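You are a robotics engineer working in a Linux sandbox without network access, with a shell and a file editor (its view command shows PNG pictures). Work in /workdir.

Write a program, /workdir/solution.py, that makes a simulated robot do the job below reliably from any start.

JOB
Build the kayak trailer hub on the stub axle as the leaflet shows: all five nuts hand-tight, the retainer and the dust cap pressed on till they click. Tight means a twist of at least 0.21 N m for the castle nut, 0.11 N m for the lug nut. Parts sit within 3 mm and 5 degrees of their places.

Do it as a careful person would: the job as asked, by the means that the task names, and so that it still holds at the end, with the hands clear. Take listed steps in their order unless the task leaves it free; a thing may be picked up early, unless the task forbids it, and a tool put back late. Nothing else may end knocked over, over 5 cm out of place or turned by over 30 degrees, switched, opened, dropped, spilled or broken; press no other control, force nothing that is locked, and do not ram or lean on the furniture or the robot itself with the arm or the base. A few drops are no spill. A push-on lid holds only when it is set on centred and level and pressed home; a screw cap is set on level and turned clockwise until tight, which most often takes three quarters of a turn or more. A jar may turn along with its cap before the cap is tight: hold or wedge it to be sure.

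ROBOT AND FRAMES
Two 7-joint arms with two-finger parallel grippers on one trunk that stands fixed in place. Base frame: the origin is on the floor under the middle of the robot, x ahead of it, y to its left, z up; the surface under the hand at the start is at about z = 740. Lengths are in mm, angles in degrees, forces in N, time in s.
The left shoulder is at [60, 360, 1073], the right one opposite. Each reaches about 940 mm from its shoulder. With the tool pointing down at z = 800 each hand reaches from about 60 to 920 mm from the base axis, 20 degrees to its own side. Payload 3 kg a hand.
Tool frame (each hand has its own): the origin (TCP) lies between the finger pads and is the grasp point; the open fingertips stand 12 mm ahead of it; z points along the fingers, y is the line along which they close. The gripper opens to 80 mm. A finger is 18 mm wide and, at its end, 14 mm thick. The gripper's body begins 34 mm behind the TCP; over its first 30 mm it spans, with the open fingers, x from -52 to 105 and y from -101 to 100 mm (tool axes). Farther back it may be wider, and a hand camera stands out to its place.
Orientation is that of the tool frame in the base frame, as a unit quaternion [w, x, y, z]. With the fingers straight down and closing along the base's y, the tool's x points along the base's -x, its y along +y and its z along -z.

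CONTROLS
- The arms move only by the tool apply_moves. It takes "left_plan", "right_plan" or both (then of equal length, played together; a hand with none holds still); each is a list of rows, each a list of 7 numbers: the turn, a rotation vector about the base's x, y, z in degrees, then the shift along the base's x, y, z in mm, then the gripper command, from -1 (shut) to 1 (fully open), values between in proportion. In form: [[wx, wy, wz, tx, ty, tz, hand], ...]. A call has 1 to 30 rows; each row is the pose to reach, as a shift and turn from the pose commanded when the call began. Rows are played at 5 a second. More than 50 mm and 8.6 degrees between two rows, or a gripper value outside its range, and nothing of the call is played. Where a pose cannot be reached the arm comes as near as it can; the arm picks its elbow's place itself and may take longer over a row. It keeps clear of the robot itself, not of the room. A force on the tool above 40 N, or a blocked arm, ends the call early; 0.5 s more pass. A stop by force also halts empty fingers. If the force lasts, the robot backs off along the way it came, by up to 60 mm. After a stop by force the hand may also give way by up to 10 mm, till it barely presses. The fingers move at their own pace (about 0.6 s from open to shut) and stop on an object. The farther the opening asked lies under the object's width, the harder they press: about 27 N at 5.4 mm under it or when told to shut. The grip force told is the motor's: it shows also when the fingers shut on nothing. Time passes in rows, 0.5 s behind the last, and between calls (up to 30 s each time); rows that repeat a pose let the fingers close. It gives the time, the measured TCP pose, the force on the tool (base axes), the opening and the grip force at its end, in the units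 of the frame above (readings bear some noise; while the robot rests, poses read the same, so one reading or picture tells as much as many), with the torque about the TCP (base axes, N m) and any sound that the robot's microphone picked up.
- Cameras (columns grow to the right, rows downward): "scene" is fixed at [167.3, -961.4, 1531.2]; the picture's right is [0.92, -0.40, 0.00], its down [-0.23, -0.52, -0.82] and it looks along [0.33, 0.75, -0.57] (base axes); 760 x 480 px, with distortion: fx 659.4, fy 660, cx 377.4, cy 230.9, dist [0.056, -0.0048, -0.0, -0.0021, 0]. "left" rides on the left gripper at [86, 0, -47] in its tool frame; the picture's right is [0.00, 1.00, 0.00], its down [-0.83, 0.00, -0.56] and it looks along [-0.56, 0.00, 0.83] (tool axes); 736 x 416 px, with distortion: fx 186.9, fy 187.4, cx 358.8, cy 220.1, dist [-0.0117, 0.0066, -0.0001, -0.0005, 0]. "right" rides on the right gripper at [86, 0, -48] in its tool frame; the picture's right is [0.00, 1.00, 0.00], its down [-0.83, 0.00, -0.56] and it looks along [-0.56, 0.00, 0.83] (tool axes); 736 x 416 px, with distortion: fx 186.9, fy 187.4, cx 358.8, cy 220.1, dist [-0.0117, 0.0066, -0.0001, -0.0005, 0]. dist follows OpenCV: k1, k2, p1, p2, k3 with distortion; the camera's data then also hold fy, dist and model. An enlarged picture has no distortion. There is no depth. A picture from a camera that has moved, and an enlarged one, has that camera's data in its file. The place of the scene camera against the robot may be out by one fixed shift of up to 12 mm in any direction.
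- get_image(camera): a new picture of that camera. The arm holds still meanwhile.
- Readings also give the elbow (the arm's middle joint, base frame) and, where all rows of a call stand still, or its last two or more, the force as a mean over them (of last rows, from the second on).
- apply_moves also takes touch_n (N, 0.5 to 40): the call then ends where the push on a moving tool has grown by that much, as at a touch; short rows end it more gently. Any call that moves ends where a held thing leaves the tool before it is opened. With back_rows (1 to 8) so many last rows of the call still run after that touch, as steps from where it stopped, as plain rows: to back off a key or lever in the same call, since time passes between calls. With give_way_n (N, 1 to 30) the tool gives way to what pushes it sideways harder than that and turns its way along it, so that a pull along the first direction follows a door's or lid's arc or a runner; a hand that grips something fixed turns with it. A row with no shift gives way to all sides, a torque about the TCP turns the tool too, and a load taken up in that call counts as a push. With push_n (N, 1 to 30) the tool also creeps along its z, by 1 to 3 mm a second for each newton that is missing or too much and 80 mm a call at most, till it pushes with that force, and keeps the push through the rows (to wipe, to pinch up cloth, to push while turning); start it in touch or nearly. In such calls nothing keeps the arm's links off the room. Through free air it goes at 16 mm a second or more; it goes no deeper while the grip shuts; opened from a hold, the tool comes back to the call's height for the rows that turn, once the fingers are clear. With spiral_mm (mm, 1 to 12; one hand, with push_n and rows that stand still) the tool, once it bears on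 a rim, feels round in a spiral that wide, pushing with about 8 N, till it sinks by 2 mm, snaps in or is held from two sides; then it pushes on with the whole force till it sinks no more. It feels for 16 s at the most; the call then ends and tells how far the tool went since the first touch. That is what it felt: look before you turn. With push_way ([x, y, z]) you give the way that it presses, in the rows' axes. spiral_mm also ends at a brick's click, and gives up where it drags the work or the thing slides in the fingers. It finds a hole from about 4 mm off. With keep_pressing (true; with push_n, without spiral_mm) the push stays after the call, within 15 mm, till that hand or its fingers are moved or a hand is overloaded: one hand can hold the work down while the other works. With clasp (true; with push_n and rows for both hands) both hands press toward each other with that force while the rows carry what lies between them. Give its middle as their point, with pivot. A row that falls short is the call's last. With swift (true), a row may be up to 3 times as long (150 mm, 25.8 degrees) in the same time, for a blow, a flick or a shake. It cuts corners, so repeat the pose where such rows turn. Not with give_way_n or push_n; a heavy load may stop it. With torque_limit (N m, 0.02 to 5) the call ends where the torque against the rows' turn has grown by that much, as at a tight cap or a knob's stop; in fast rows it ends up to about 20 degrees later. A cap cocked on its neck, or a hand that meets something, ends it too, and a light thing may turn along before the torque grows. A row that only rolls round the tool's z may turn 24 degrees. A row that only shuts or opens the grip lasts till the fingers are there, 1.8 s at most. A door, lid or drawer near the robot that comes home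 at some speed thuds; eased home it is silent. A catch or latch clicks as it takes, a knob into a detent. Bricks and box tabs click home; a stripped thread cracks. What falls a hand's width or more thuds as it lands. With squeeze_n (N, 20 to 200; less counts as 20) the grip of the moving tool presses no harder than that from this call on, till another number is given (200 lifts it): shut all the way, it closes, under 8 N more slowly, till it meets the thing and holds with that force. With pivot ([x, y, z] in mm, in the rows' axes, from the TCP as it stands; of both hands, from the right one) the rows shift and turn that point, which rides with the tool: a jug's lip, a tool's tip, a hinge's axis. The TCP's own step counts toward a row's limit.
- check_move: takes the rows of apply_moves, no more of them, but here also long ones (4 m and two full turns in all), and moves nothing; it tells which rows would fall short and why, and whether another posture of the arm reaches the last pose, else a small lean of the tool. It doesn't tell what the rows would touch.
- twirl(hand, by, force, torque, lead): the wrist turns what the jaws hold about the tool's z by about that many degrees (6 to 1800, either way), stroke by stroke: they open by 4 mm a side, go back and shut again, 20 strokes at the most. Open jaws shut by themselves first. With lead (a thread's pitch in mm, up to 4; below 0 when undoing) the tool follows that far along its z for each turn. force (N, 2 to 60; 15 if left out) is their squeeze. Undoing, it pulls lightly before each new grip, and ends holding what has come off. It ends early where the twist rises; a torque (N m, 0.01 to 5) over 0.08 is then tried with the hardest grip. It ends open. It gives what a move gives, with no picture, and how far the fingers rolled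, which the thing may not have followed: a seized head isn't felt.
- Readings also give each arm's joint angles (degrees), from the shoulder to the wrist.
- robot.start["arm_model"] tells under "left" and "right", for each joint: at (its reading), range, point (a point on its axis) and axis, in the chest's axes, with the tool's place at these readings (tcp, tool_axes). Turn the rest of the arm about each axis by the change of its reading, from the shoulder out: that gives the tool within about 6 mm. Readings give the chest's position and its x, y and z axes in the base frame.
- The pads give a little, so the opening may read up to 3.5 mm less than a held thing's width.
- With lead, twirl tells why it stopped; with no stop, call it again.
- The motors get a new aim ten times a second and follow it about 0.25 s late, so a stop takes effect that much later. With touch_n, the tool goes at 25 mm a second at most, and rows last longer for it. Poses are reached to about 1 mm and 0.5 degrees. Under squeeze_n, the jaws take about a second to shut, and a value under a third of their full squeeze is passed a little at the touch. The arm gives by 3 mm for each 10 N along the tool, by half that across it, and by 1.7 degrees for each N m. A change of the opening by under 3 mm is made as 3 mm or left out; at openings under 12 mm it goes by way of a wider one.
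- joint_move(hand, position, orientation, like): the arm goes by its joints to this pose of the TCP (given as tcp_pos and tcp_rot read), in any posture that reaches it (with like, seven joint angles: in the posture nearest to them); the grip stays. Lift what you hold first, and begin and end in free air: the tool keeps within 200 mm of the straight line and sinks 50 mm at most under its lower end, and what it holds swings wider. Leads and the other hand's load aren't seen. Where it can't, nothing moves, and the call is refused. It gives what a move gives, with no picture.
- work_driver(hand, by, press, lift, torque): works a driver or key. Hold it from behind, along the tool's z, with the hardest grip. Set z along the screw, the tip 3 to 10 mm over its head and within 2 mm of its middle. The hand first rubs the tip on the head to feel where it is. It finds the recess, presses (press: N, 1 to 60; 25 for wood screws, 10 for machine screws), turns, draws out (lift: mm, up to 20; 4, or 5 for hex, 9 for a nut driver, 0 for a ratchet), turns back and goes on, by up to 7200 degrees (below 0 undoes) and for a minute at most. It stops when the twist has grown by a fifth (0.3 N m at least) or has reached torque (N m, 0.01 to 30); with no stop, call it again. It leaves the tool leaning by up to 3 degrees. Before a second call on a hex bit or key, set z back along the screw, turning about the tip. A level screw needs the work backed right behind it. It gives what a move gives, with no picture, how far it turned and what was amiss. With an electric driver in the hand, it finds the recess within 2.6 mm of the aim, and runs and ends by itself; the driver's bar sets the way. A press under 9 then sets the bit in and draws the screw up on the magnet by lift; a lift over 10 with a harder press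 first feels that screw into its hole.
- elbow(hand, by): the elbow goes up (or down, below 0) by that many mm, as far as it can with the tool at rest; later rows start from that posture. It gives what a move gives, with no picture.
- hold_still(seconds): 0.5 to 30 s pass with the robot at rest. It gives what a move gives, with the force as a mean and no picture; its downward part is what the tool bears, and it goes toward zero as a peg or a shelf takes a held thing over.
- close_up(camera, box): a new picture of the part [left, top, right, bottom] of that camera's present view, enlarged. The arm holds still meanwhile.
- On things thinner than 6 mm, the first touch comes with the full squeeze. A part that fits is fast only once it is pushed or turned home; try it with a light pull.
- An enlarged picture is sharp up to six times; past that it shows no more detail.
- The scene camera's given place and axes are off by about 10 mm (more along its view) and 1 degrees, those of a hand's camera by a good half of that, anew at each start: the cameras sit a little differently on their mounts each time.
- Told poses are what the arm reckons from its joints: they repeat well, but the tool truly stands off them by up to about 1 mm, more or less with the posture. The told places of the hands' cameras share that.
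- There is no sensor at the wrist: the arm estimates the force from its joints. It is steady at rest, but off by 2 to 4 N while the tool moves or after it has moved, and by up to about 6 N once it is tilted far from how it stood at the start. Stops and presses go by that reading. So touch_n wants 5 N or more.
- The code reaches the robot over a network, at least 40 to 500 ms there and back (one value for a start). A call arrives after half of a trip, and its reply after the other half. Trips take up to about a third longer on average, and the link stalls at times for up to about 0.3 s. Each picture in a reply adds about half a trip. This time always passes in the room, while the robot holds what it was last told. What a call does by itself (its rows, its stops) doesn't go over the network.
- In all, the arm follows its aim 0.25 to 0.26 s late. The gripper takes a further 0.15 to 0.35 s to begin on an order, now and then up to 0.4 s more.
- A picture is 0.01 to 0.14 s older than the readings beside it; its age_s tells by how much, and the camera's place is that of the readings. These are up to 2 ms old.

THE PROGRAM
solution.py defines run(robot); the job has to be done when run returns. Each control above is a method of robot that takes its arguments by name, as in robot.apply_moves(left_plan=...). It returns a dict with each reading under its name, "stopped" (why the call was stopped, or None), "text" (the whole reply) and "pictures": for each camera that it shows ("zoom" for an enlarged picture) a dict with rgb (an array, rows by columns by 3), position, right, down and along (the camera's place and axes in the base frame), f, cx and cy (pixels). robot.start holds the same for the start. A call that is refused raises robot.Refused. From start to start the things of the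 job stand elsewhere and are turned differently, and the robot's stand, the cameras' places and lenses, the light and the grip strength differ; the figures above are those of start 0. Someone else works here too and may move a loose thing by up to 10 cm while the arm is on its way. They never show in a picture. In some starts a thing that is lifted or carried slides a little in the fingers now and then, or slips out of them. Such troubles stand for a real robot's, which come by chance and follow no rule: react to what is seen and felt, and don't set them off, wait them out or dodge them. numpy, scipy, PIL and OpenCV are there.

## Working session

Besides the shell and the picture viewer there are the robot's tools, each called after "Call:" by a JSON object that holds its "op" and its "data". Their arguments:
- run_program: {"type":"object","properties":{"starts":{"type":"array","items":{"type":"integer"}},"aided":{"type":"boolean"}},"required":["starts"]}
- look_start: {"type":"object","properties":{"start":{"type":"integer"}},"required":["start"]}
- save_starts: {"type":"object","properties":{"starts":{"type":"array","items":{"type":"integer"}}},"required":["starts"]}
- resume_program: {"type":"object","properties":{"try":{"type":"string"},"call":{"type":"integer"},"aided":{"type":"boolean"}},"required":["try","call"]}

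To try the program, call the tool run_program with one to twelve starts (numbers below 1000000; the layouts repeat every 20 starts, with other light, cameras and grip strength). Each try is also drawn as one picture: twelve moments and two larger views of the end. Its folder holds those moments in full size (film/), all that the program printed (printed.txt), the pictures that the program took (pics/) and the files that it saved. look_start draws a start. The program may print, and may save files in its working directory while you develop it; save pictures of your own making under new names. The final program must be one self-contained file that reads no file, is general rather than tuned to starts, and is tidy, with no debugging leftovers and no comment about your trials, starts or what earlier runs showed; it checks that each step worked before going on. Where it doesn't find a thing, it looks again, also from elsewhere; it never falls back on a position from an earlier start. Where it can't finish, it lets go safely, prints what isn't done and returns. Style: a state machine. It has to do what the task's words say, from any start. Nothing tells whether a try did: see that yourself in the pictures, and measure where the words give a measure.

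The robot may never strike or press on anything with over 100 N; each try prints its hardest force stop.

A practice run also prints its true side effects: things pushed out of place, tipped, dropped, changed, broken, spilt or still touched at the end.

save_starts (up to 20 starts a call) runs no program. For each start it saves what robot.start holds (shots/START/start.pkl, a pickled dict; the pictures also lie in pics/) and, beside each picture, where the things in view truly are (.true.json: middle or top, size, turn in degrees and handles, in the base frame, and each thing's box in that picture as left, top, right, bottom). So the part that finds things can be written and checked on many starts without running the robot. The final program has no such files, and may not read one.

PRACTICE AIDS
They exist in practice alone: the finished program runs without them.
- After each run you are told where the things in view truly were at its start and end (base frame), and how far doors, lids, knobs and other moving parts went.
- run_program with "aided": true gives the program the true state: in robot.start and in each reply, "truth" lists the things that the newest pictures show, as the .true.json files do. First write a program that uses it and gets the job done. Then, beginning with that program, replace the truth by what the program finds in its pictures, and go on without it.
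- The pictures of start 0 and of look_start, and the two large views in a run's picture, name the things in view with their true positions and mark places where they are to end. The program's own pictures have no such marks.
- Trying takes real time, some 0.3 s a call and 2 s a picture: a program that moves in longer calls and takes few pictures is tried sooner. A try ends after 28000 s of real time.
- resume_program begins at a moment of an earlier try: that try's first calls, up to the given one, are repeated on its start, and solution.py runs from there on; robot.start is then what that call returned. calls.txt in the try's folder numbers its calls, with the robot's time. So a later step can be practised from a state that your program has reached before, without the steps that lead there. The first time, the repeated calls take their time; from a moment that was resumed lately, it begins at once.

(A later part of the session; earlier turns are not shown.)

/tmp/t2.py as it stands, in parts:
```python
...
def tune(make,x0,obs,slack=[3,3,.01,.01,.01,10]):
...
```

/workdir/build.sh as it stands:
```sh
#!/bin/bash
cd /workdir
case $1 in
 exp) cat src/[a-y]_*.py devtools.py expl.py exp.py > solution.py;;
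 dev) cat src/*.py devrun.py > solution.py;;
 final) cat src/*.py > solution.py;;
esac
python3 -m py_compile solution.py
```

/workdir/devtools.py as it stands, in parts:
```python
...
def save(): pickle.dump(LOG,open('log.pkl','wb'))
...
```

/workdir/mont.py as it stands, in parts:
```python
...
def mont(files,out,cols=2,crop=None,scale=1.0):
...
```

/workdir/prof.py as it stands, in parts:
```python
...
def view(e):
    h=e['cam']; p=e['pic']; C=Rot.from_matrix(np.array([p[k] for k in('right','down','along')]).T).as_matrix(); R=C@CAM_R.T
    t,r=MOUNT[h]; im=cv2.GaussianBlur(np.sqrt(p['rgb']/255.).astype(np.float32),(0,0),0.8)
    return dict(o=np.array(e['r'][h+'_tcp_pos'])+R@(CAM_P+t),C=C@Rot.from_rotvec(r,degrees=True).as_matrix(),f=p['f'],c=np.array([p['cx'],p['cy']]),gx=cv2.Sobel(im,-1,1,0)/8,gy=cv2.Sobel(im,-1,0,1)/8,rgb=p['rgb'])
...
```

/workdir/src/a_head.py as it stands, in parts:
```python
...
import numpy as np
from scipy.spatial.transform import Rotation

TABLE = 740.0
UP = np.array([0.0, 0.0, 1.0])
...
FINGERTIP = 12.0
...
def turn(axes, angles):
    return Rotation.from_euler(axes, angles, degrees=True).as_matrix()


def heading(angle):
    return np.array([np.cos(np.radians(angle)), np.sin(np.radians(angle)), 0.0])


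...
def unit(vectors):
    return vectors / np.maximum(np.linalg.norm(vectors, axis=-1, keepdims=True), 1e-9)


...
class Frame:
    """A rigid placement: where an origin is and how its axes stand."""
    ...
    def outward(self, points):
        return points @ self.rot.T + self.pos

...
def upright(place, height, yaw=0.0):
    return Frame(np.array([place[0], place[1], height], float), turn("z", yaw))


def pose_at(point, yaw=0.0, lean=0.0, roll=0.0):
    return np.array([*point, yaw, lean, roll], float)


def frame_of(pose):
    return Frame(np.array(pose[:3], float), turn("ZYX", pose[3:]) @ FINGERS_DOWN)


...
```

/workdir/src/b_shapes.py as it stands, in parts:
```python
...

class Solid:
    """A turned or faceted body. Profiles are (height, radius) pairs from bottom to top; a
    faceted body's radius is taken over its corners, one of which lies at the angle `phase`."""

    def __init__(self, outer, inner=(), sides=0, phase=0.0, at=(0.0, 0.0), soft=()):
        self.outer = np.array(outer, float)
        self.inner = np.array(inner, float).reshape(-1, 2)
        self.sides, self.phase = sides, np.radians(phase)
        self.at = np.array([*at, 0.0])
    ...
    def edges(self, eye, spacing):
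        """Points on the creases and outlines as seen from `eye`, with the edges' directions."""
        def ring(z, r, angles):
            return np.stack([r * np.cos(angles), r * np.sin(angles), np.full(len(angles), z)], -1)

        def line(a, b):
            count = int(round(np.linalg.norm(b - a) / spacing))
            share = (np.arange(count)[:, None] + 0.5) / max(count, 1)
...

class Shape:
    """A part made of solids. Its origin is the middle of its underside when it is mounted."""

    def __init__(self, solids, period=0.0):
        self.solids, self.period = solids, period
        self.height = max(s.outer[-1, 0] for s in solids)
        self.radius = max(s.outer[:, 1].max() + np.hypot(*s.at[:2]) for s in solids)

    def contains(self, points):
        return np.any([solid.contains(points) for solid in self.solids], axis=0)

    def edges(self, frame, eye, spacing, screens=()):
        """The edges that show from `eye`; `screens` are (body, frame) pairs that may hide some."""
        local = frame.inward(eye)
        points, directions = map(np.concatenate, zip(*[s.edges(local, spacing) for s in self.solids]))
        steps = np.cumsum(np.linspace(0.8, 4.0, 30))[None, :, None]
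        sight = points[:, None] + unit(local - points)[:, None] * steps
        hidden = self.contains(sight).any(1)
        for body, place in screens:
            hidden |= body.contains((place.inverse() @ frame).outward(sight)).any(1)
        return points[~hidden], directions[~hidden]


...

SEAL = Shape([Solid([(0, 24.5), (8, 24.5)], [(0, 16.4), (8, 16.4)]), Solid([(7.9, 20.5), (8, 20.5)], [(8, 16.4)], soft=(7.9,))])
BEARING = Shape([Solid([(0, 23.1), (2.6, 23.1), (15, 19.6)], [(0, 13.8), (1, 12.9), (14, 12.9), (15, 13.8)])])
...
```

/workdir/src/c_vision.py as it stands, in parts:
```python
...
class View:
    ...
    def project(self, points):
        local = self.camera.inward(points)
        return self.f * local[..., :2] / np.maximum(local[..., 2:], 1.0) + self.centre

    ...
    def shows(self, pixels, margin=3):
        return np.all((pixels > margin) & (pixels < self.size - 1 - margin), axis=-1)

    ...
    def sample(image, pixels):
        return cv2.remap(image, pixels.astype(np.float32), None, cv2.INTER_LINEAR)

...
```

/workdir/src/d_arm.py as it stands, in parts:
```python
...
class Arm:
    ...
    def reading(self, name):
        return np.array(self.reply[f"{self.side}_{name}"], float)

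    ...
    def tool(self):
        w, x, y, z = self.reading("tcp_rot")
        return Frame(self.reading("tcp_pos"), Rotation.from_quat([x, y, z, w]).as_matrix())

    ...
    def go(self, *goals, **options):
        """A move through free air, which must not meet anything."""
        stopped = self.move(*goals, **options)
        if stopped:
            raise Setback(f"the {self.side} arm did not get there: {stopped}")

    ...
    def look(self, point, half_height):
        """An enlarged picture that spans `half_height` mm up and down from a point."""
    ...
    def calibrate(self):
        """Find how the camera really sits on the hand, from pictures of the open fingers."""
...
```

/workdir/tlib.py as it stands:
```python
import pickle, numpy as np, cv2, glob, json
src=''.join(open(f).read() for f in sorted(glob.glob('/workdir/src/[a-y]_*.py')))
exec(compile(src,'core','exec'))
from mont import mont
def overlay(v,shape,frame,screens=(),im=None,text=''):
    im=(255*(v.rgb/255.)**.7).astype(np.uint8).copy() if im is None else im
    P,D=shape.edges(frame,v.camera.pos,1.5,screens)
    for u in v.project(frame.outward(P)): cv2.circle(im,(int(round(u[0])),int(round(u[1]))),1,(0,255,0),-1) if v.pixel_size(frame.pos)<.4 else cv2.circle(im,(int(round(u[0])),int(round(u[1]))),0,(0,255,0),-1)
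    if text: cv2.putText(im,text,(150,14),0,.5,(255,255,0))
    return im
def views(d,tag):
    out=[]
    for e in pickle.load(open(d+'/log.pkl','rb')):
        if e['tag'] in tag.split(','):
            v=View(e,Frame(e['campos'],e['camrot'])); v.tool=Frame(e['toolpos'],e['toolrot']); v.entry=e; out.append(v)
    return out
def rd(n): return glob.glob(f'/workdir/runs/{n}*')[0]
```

View /tmp/m.png

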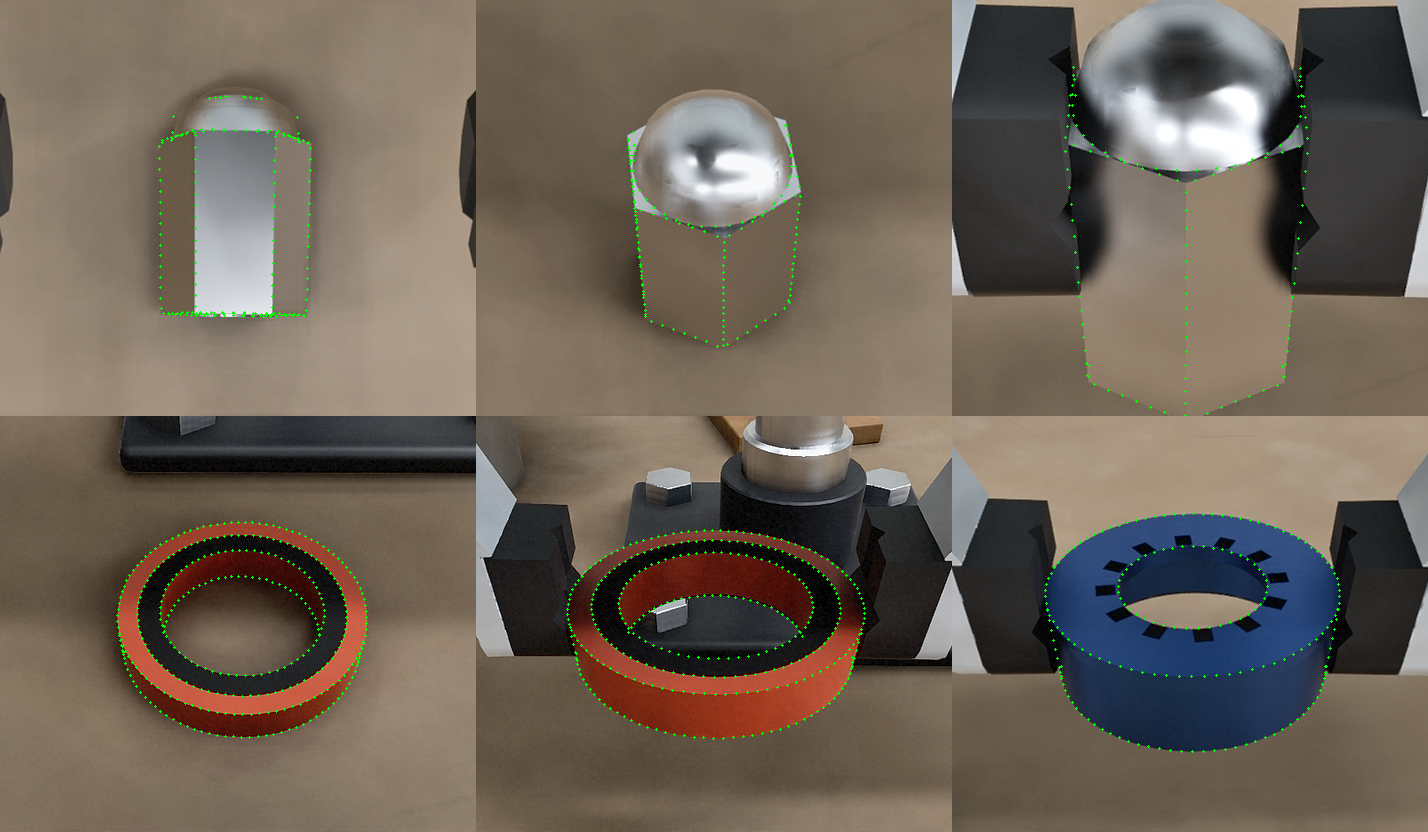

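```bash
cd /workdir; python3 - <<'EOF'
s=open('/workdir/src/b_shapes.py').read()
s=s.replace('''class Shape:
    """A part made''','''class Dome(Solid):
    """Half an ellipsoid on a base at the height `foot`."""

    def __init__(self, foot, radius, rise):
        super().__init__([(foot + rise * np.sin(a), radius * np.cos(a)) for a in np.linspace(0, 1.5, 8)])
        self.centre, self.scale = foot * UP, np.array([radius, radius, rise])

    def edges(self, eye, spacing):
        sight = (eye - self.centre) / self.scale
        first = unit(np.cross(sight, [0.01, 0.02, 1.0]))
        second = unit(np.cross(sight, first))
        angles = np.linspace(0, 2 * np.pi, int(2 * np.pi * self.scale[0] / spacing), endpoint=False)[:, None]
        outline = np.cos(angles) * first + np.sin(angles) * second + sight / (sight @ sight)
        along = np.cos(angles) * second - np.sin(angles) * first
        upper = outline[:, 2] > 0
        return self.centre + outline[upper] * self.scale, unit(along[upper] * self.scale)


class Shape:
    """A part made''')
import re
s=re.sub(r"LUG = Shape.*\n.*\n","LUG = Shape([Solid([(0, 10.97), (24, 10.97)], [(0, 6.3), (22, 6.3)], sides=6, phase=30), Dome(24, 9.2, 6)], period=60)\n",s)
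s=s.replace("SEAL = Shape([Solid([(0, 24.5), (8, 24.5)], [(0, 16.4), (8, 16.4)]), Solid([(7.9, 20.5), (8, 20.5)], [(8, 16.4)], soft=(7.9,))])",
"SEAL = Shape([Solid([(0, 24.5), (8, 24.5)], [(0, 16.2), (7.99, 16.2), (8, 20.6)])])")
open('/workdir/src/b_shapes.py','w').write(s)
EOF
cat > /tmp/t3.py <<'EOF'
import sys; sys.path.insert(0,'/tmp'); sys.path.insert(0,'/workdir')
from t2 import *
def lying(xy,yaw): return Frame(np.array([*xy,749.5])-15*heading(yaw),turn('ZY',[yaw,90]))
a=views(rd('018'),'lug'); b=views(rd('019'),'close,inhand')
obs=[(a[0],lying([645,-245],-20.7)),(b[0],upright([623.6,-330.6],740,-83)),(b[1],upright([623.6,-330.6],780.2,-83))]
mk=lambda x: Shape([Solid([(0,10.97),(x[0],10.97)],[(0,6.3),(22,6.3)],sides=6,phase=30),Dome(x[0],x[1],x[2])])
sh,F=tune(mk,[24,9.2,6],obs,[3,3,.3,.01,.01,10])
ims=[overlay(v,sh,f)[::-1,::-1][:,130:-130] for (v,_),f in zip(obs,F)]
mont(ims,'/tmp/m.png',3,None,.8)
EOF
python3 /tmp/t3.py
```

```text
[23.88  9.63  6.66] [0.7, 0.71, 0.47] [array([ 631.5, -238.3,  750.7]), array([ 623. , -330.9,  740.8]), array([ 623.1, -330.6,  780.6])]
```

View /tmp/m.png

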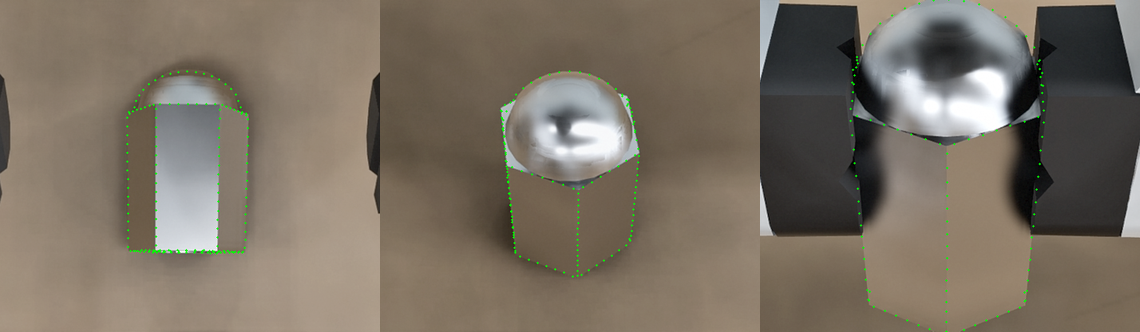

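```bash
cd /workdir; python3 - <<'EOF'
s=open('/workdir/src/b_shapes.py').read()
s=s.replace("Dome(24, 9.2, 6)","Dome(24, 9.4, 6.3)")
s=s.replace('''    def edges(self, eye, spacing):
        """Points on the creases and outlines as seen from `eye`, with the edges' directions."""
        def ring(z, r, angles):
            return np.stack([r * np.cos(angles), r * np.sin(angles), np.full(len(angles), z)], -1)

        def line''','''    def skin(self):
        angles = self.phase + np.linspace(0, 2 * np.pi, self.sides or 24, endpoint=False)
        return np.concatenate([ring(z, r, angles) for z, r in self.outer]) + self.at

    def edges(self, eye, spacing):
        """Points on the creases and outlines as seen from `eye`, with the edges' directions."""
        def line''')
s=s.replace('''class Solid:''','''def ring(z, r, angles):
    return np.stack([r * np.cos(angles), r * np.sin(angles), np.full(len(angles), z)], -1)


class Solid:''')
s=s.replace('''    def edges(self, frame, eye, spacing, screens=()):''','''    def lowest(self, frame):
        return min(frame.outward(solid.skin())[:, 2].min() for solid in self.solids)

    def posts(self, frame):
        """The part as upright posts (x, y, radius, top) that the hand has to keep clear of."""
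        lying = np.sin(np.radians(frame.tilt))
        return [(x, y, r, top + r * lying) for solid in self.solids for z, r in solid.outer
                for x, y, top in [frame.outward(solid.at + z * UP)]]

    def edges(self, frame, eye, spacing, screens=()):''')
open('/workdir/src/b_shapes.py','w').write(s)
EOF
cat > src/f_survey.py <<'EOF'


# ---------------------------------------------------------------- finding things on the table

CELL = 2.0
GROUND = np.stack(np.meshgrid(np.arange(200, 960, CELL), np.arange(-680, 680, CELL), [TABLE + 4], indexing="ij"), -1)[:, :, 0]


def disc(radius):
    return cv2.getStructuringElement(cv2.MORPH_ELLIPSE, (2 * round(radius / CELL) + 1,) * 2)


def cells_of(points):
    """Row and column of the map cells under points."""
    cells = np.round((np.asarray(points)[..., :2] - GROUND[0, 0, :2]) / CELL).astype(int)
    return tuple(np.moveaxis(np.clip(cells, 0, np.array(GROUND.shape[:2]) - 1), -1, 0))


@dataclass
class Blob:
    place: np.ndarray
    radius: float
    redness: float
    blueness: float


class Plan:
    """A picture from above, redrawn as a map of what is bare table and what is not."""

    def __init__(self, view):
        self.eye = view.camera.pos
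        pixels = view.project(GROUND)
        fingertips = view.project(view.tool.outward(np.array([9.0, 0.0, FINGERTIP + 4])))
        self.seen = view.shows(pixels) & (pixels[..., 1] < fingertips[1])
        rgb = cv2.medianBlur(view.sample(cv2.GaussianBlur(view.rgb, (0, 0), 1), pixels), 3)
        red, green, blue = np.moveaxis(np.log(rgb + np.float32(12)), -1, 0)
        light, warmth, green_cast = (red + green + blue) / 3, red - blue, green - (red + blue) / 2
        wood = self.seen & (warmth > np.percentile(warmth[self.seen], 75) - 0.14)
        warmth_off, green_off = warmth - np.median(warmth[wood]), green_cast - np.median(green_cast[wood])
        odd = np.hypot(warmth_off / np.median(warmth[wood]), green_off / 0.3)
        plain = (self.seen & (odd < 0.45)).astype(np.float32)
        usual = ((cv2.GaussianBlur(light * plain, (0, 0), 10) + 0.01 * np.median(light[wood]))
                 / (cv2.GaussianBlur(plain, (0, 0), 10) + 0.01))
        clutter = (self.seen & ((odd > 0.5) | (np.abs(light - usual) > 0.3))).astype(np.uint8)
        clutter = ndimage.binary_fill_holes(cv2.morphologyEx(clutter, cv2.MORPH_CLOSE, disc(4)))
        self.clutter = cv2.morphologyEx(clutter.astype(np.uint8), cv2.MORPH_OPEN, disc(4))
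        self.bare = self.seen & (self.clutter == 0)
        self.redness, self.blueness = warmth_off / 2 - green_off, -warmth_off

    def slide(self, points, height):
        """Move points along the lines of sight till they are at a height."""
        return self.eye + (points - self.eye) * (self.eye[2] - height) / (self.eye[2] - points[..., 2:])

    def silhouette(self, shape, frame):
        mask = np.zeros(GROUND.shape[:2], np.uint8)
        for solid in shape.solids:
            rows, columns = cells_of(self.slide(frame.outward(solid.skin()), GROUND[0, 0, 2]))
            cv2.fillConvexPoly(mask, cv2.convexHull(np.stack([columns, rows], -1).astype(np.int32)), 1)
        return mask

    def explain(self, shape, frame):
        self.clutter[cv2.dilate(self.silhouette(shape, frame), disc(6)) > 0] = 0

    def blobs(self):
        """Whole, free-standing patches of clutter, the widest first; explained ones drop out."""
        depth = cv2.distanceTransform(self.clutter, cv2.DIST_L2, 5) * CELL
        around = ring(0, 1, np.linspace(0, 2 * np.pi, 36, endpoint=False))
        while depth.max() > 6:
            cell = np.unravel_index(depth.argmax(), depth.shape)
            place, radius = GROUND[cell], float(depth[cell])
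            distance = np.linalg.norm(GROUND - place, axis=-1)
            whole = self.seen[cells_of(place + (radius + 10) * around)].all()
            alone = self.bare[cells_of(place + (1.4 * radius + 14) * around)].mean() > 0.5
            if self.clutter[cell] and whole and alone and radius < 95:
                patch = distance < radius
                yield Blob(place, radius, np.percentile(self.redness[patch], 80), np.percentile(self.blueness[patch], 70))
            depth[distance < 1.4 * radius + 9] = 0
EOF
sed -i 's/^from scipy.spatial/from scipy import ndimage\nfrom scipy.spatial/' src/a_head.py
cat > exp.py <<'EOF'
def run(robot):
    try: body(robot)
    finally: save()
def body(robot):
    arms=[Arm(robot,'left'),Arm(robot,'right')]
    for a in arms: a.go(pose_at([400,a.sign*380,1080]))
    T={}
    for a in arms:
        for k,(x,y,lean) in enumerate(((420,380,20),(535,380,15),(650,380,10),(650,110,10),(535,110,15),(420,110,20))):
            t=frame_of(pose_at([0,0,0],0,lean))@a.told_mount
            a.go(pose_at(np.array([x,a.sign*y,1080])-t.pos,0,lean),rest=3,speed=240)
            if k==1:
                s=a.calibrate(); break
        for k,(x,y,lean) in enumerate(((535,380,15),(650,380,10),(650,110,10),(535,110,15),(420,110,20),(420,380,20))):
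            t=frame_of(pose_at([0,0,0],0,lean))@a.told_mount
            a.go(pose_at(np.array([x,a.sign*y,1080])-t.pos,0,lean),rest=3,speed=240)
            v=a.look((a.tool()@a.mount).outward(np.array([0,-76,300.])),135*300/187,'survey')
            p=Plan(v)
            for b in p.blobs():
                z=a.look(b.place,max(42,1.6*b.radius),'blob'); z.entry['blob']=(b.place,b.radius,b.redness,b.blueness)
            if k in (1,2,3,4,5):
              for t in robot.get_image(camera=a.side)['truth']: T[t['name']+str(t['centre'])]=t
        print(a.reading('joint angles'))
        a.go(pose_at([400,a.sign*380,1080]))
    pickle.dump(list(T.values()),open('truth.pkl','wb'))
EOF
./build.sh exp
```

```text
(no output)
```

Call:
{"op": "run_program", "data": {"starts": [5,8,9,12,15,19], "aided": true}}

```text
start 5: the program ran to its end; ended at 85 s after 128 calls; force stops 0; side effects: none; picture: runs/023_start5/film.png
truly, at the start (base frame, mm): grease seal middle [448.0, 0.0, 744.0], turned 110.0 degrees; taper bearing middle [573.0, 313.0, 748.0], turned -142.0 degrees; taper bearing middle [601.0, -142.0, 747.0], turned -114.0 degrees; alloy wheel hub middle [650.0, 172.0, 786.0], turned -135.0 degrees; spindle washer middle [715.0, -156.0, 760.0], turned -95.0 degrees; castle nut middle [744.0, -10.0, 749.0], turned -161.0 degrees; blue nut retainer middle [504.0, -272.0, 746.0], turned -34.0 degrees; lug nut middle [515.0, 99.0, 749.0], turned -53.0 degrees; lug nut middle [783.0, 357.0, 749.0], turned -141.0 degrees; lug nut middle [579.0, -336.0, 749.0], turned -166.0 degrees; lug nut middle [429.0, -66.0, 749.0], turned -158.0 degrees; dust cap middle [501.0, -153.0, 756.0], turned 56.0 degrees
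truly, at the end (base frame, mm): grease seal middle [448.0, 0.0, 744.0], turned 110.0 degrees; taper bearing middle [573.0, 313.0, 748.0], turned -142.0 degrees; taper bearing middle [601.0, -142.0, 747.0], turned -114.0 degrees; alloy wheel hub middle [650.0, 172.0, 786.0], turned -135.0 degrees; spindle washer middle [715.0, -156.0, 760.0], turned -95.0 degrees; castle nut middle [744.0, -10.0, 749.0], turned -161.0 degrees; blue nut retainer middle [504.0, -272.0, 746.0], turned -34.0 degrees; lug nut middle [515.0, 99.0, 749.0], turned -53.0 degrees; lug nut middle [783.0, 357.0, 749.0], turned -141.0 degrees; lug nut middle [579.0, -336.0, 749.0], turned -166.0 degrees; lug nut middle [429.0, -66.0, 749.0], turned -158.0 degrees; dust cap middle [501.0, -153.0, 756.0], turned 56.0 degrees
[  7.2  -4.8  -9.5 131.6  -1.5  73.2  -1.4]
[  1.4  -4.8  -3.7 131.5  -1.   73.2  -1.7]

start 8: the program ran to its end; ended at 108 s after 162 calls; force stops 0; side effects: none; picture: runs/023_start8/film.png
truly, at the start (base frame, mm): grease seal middle [602.0, 144.0, 744.0], turned -166.0 degrees; taper bearing middle [379.0, 58.0, 748.0], turned -69.0 degrees; taper bearing middle [473.0, -345.0, 747.0], turned -73.0 degrees; alloy wheel hub middle [587.0, -4.0, 786.0], turned 108.0 degrees; spindle washer middle [601.0, -376.0, 760.0], turned -128.0 degrees; castle nut middle [600.0, -259.0, 749.0], turned -166.0 degrees; blue nut retainer middle [607.0, -153.0, 746.0], turned 165.0 degrees; lug nut middle [393.0, -224.0, 749.0], turned -79.0 degrees; lug nut middle [418.0, 205.0, 749.0], turned -68.0 degrees; lug nut middle [515.0, -118.0, 749.0], turned 156.0 degrees; lug nut middle [392.0, -368.0, 749.0], turned -135.0 degrees; dust cap middle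 [345.0, -116.0, 756.0], turned -129.0 degrees; washer stand middle [601.0, -376.0, 752.0], turned -128.0 degrees; leaflet middle [833.0, -285.0, 873.0], turned -95.0 degrees
truly, at the end (base frame, mm): grease seal middle [602.0, 144.0, 744.0], turned -166.0 degrees; taper bearing middle [379.0, 58.0, 748.0], turned -69.0 degrees; taper bearing middle [473.0, -345.0, 747.0], turned -73.0 degrees; alloy wheel hub middle [587.0, -4.0, 786.0], turned 108.0 degrees; spindle washer middle [601.0, -376.0, 760.0], turned -128.0 degrees; castle nut middle [600.0, -259.0, 749.0], turned -166.0 degrees; blue nut retainer middle [607.0, -153.0, 746.0], turned 165.0 degrees; lug nut middle [393.0, -224.0, 749.0], turned -79.0 degrees; lug nut middle [418.0, 205.0, 749.0], turned -68.0 degrees; lug nut middle [515.0, -118.0, 749.0], turned 156.0 degrees; lug nut middle [392.0, -368.0, 749.0], turned -135.0 degrees; dust cap middle [345.0, -116.0, 756.0], turned -129.0 degrees; washer stand middle [601.0, -376.0, 752.0], turned -128.0 degrees
[  5.1  -4.9  -7.3 131.7  -1.5  72.9  -1.3]
[  2.5  -5.   -4.9 131.7  -1.2  73.1  -1.7]

start 9: the program ran to its end; ended at 81 s after 163 calls; force stops 0; side effects: none; picture: runs/023_start9/film.png
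truly, at the start (base frame, mm): grease seal middle [696.0, -72.0, 744.0], turned 23.0 degrees; taper bearing middle [510.0, 429.0, 748.0], turned 28.0 degrees; taper bearing middle [536.0, -65.0, 747.0], turned -90.0 degrees; alloy wheel hub middle [722.0, 248.0, 786.0], turned -66.0 degrees; spindle washer middle [779.0, -9.0, 760.0], turned -78.0 degrees; castle nut middle [796.0, -125.0, 749.0], turned 103.0 degrees; blue nut retainer middle [672.0, -264.0, 746.0], turned 11.0 degrees; lug nut middle [602.0, 423.0, 749.0], turned 128.0 degrees; lug nut middle [511.0, 152.0, 749.0], turned -11.0 degrees; lug nut middle [555.0, -259.0, 749.0], turned -70.0 degrees; lug nut middle [627.0, -170.0, 749.0], turned -59.0 degrees; dust cap middle [546.0, -154.0, 756.0], turned 103.0 degrees; washer stand middle [779.0, -9.0, 752.0], turned -78.0 degrees
truly, at the end (base frame, mm): grease seal middle [696.0, -72.0, 744.0], turned 23.0 degrees; taper bearing middle [510.0, 429.0, 748.0], turned 28.0 degrees; taper bearing middle [536.0, -65.0, 747.0], turned -90.0 degrees; alloy wheel hub middle [722.0, 248.0, 786.0], turned -66.0 degrees; spindle washer middle [779.0, -9.0, 760.0], turned -78.0 degrees; castle nut middle [796.0, -125.0, 749.0], turned 103.0 degrees; blue nut retainer middle [672.0, -264.0, 746.0], turned 11.0 degrees; lug nut middle [602.0, 423.0, 749.0], turned 128.0 degrees; lug nut middle [511.0, 152.0, 749.0], turned -11.0 degrees; lug nut middle [555.0, -259.0, 749.0], turned -70.0 degrees; lug nut middle [627.0, -170.0, 749.0], turned -59.0 degrees; dust cap middle [546.0, -154.0, 756.0], turned 103.0 degrees
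[ 13.6  -5.  -15.7 131.6  -2.1  73.1  -0.9]
[  5.5  -4.7  -7.8 131.4  -1.4  73.3  -1.6]

start 12: the program ran to its end; ended at 53 s after 131 calls; force stops 0; side effects: none; picture: runs/023_start12/film.png
truly, at the start (base frame, mm): grease seal middle [477.0, 234.0, 744.0], turned -69.0 degrees; taper bearing middle [453.0, 140.0, 748.0], turned 164.0 degrees; taper bearing middle [504.0, -186.0, 747.0], turned -71.0 degrees; alloy wheel hub middle [687.0, -5.0, 786.0], turned -100.0 degrees; spindle washer middle [642.0, -186.0, 760.0], turned -63.0 degrees; castle nut middle [476.0, -5.0, 749.0], turned 175.0 degrees; blue nut retainer middle [764.0, -205.0, 746.0], turned -19.0 degrees; lug nut middle [542.0, 151.0, 749.0], turned 11.0 degrees; lug nut middle [729.0, 157.0, 749.0], turned -162.0 degrees; lug nut middle [515.0, -251.0, 749.0], turned -81.0 degrees; lug nut middle [521.0, -390.0, 749.0], turned -150.0 degrees; dust cap middle [413.0, -186.0, 756.0], turned -90.0 degrees; washer stand middle [642.0, -186.0, 752.0], turned -63.0 degrees
truly, at the end (base frame, mm): grease seal middle [477.0, 234.0, 744.0], turned -69.0 degrees; taper bearing middle [453.0, 140.0, 748.0], turned 164.0 degrees; taper bearing middle [504.0, -186.0, 747.0], turned -71.0 degrees; alloy wheel hub middle [687.0, -5.0, 786.0], turned -100.0 degrees; spindle washer middle [642.0, -186.0, 760.0], turned -63.0 degrees; castle nut middle [476.0, -5.0, 749.0], turned 175.0 degrees; blue nut retainer middle [764.0, -205.0, 746.0], turned -19.0 degrees; lug nut middle [542.0, 151.0, 749.0], turned 11.0 degrees; lug nut middle [729.0, 157.0, 749.0], turned -162.0 degrees; lug nut middle [515.0, -251.0, 749.0], turned -81.0 degrees; lug nut middle [521.0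, -390.0, 749.0], turned -150.0 degrees; dust cap middle [413.0, -186.0, 756.0], turned -90.0 degrees
[  5.8  -4.7  -8.  131.4  -1.5  73.3  -1.5]
[  5.7  -4.7  -7.9 131.4  -1.5  73.4  -1.2]

start 15: the program ran to its end; ended at 84 s after 134 calls; force stops 0; side effects: none; picture: runs/023_start15/film.png
truly, at the start (base frame, mm): grease seal middle [458.0, 172.0, 744.0], turned -85.0 degrees; taper bearing middle [441.0, 90.0, 748.0], turned 57.0 degrees; taper bearing middle [386.0, -29.0, 747.0], turned -101.0 degrees; alloy wheel hub middle [655.0, 60.0, 786.0], turned -107.0 degrees; spindle washer middle [537.0, -123.0, 760.0], turned -77.0 degrees; castle nut middle [471.0, -318.0, 749.0], turned 168.0 degrees; blue nut retainer middle [390.0, -397.0, 746.0], turned -102.0 degrees; lug nut middle [490.0, 376.0, 749.0], turned -160.0 degrees; lug nut middle [619.0, 332.0, 749.0], turned -94.0 degrees; lug nut middle [373.0, -216.0, 749.0], turned 169.0 degrees; lug nut middle [664.0, -147.0, 749.0], turned -136.0 degrees; dust cap middle [714.0, -242.0, 756.0], turned 9.0 degrees; washer stand middle [537.0, -123.0, 752.0], turned -77.0 degrees
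truly, at the end (base frame, mm): grease seal middle [458.0, 172.0, 744.0], turned -85.0 degrees; taper bearing middle [441.0, 90.0, 748.0], turned 57.0 degrees; taper bearing middle [386.0, -29.0, 747.0], turned -101.0 degrees; alloy wheel hub middle [655.0, 60.0, 786.0], turned -107.0 degrees; spindle washer middle [537.0, -123.0, 760.0], turned -77.0 degrees; castle nut middle [471.0, -318.0, 749.0], turned 168.0 degrees; blue nut retainer middle [390.0, -397.0, 746.0], turned -102.0 degrees; lug nut middle [490.0, 376.0, 749.0], turned -160.0 degrees; lug nut middle [619.0, 332.0, 749.0], turned -94.0 degrees; lug nut middle [373.0, -216.0, 749.0], turned 169.0 degrees; lug nut middle [664.0, -147.0, 749.0], turned -136.0 degrees; dust cap middle [714.0, -242.0, 756.0], turned 9.0 degrees; washer stand middle [537.0, -123.0, 752.0], turned -77.0 degrees
[ 13.6  -5.  -15.7 131.6  -2.1  73.2  -0.9]
[  4.3  -4.9  -6.5 131.7  -1.3  73.1  -1.5]

start 19: the program ran to its end; ended at 109 s after 139 calls; force stops 0; side effects: none; picture: runs/023_start19/film.png
truly, at the start (base frame, mm): grease seal middle [512.0, -20.0, 744.0], turned 131.0 degrees; taper bearing middle [628.0, 400.0, 748.0], turned -78.0 degrees; taper bearing middle [591.0, -116.0, 747.0], turned -100.0 degrees; alloy wheel hub middle [766.0, 466.0, 786.0], turned -81.0 degrees; spindle washer middle [764.0, -39.0, 760.0], turned -72.0 degrees; castle nut middle [776.0, 128.0, 749.0], turned -132.0 degrees; blue nut retainer middle [625.0, -207.0, 746.0], turned 17.0 degrees; lug nut middle [520.0, 461.0, 749.0], turned -63.0 degrees; lug nut middle [554.0, 302.0, 749.0], turned 118.0 degrees; lug nut middle [609.0, 29.0, 749.0], turned 147.0 degrees; lug nut middle [587.0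, -53.0, 749.0], turned 75.0 degrees; dust cap middle [713.0, -140.0, 756.0], turned -150.0 degrees
truly, at the end (base frame, mm): grease seal middle [512.0, -20.0, 744.0], turned 131.0 degrees; taper bearing middle [628.0, 400.0, 748.0], turned -78.0 degrees; taper bearing middle [591.0, -116.0, 747.0], turned -100.0 degrees; alloy wheel hub middle [766.0, 466.0, 786.0], turned -81.0 degrees; spindle washer middle [764.0, -39.0, 760.0], turned -72.0 degrees; castle nut middle [776.0, 128.0, 749.0], turned -132.0 degrees; blue nut retainer middle [625.0, -207.0, 746.0], turned 17.0 degrees; lug nut middle [520.0, 461.0, 749.0], turned -63.0 degrees; lug nut middle [554.0, 302.0, 749.0], turned 118.0 degrees; lug nut middle [609.0, 29.0, 749.0], turned 147.0 degrees; lug nut middle [587.0, -53.0, 749.0], turned 75.0 degrees; dust cap middle [713.0, -140.0, 756.0], turned -150.0 degrees
[  1.8  -4.8  -4.1 131.5  -1.1  73.1  -1.7]
[  7.9  -4.9 -10.1 131.5  -1.6  73.   -1.2]
```

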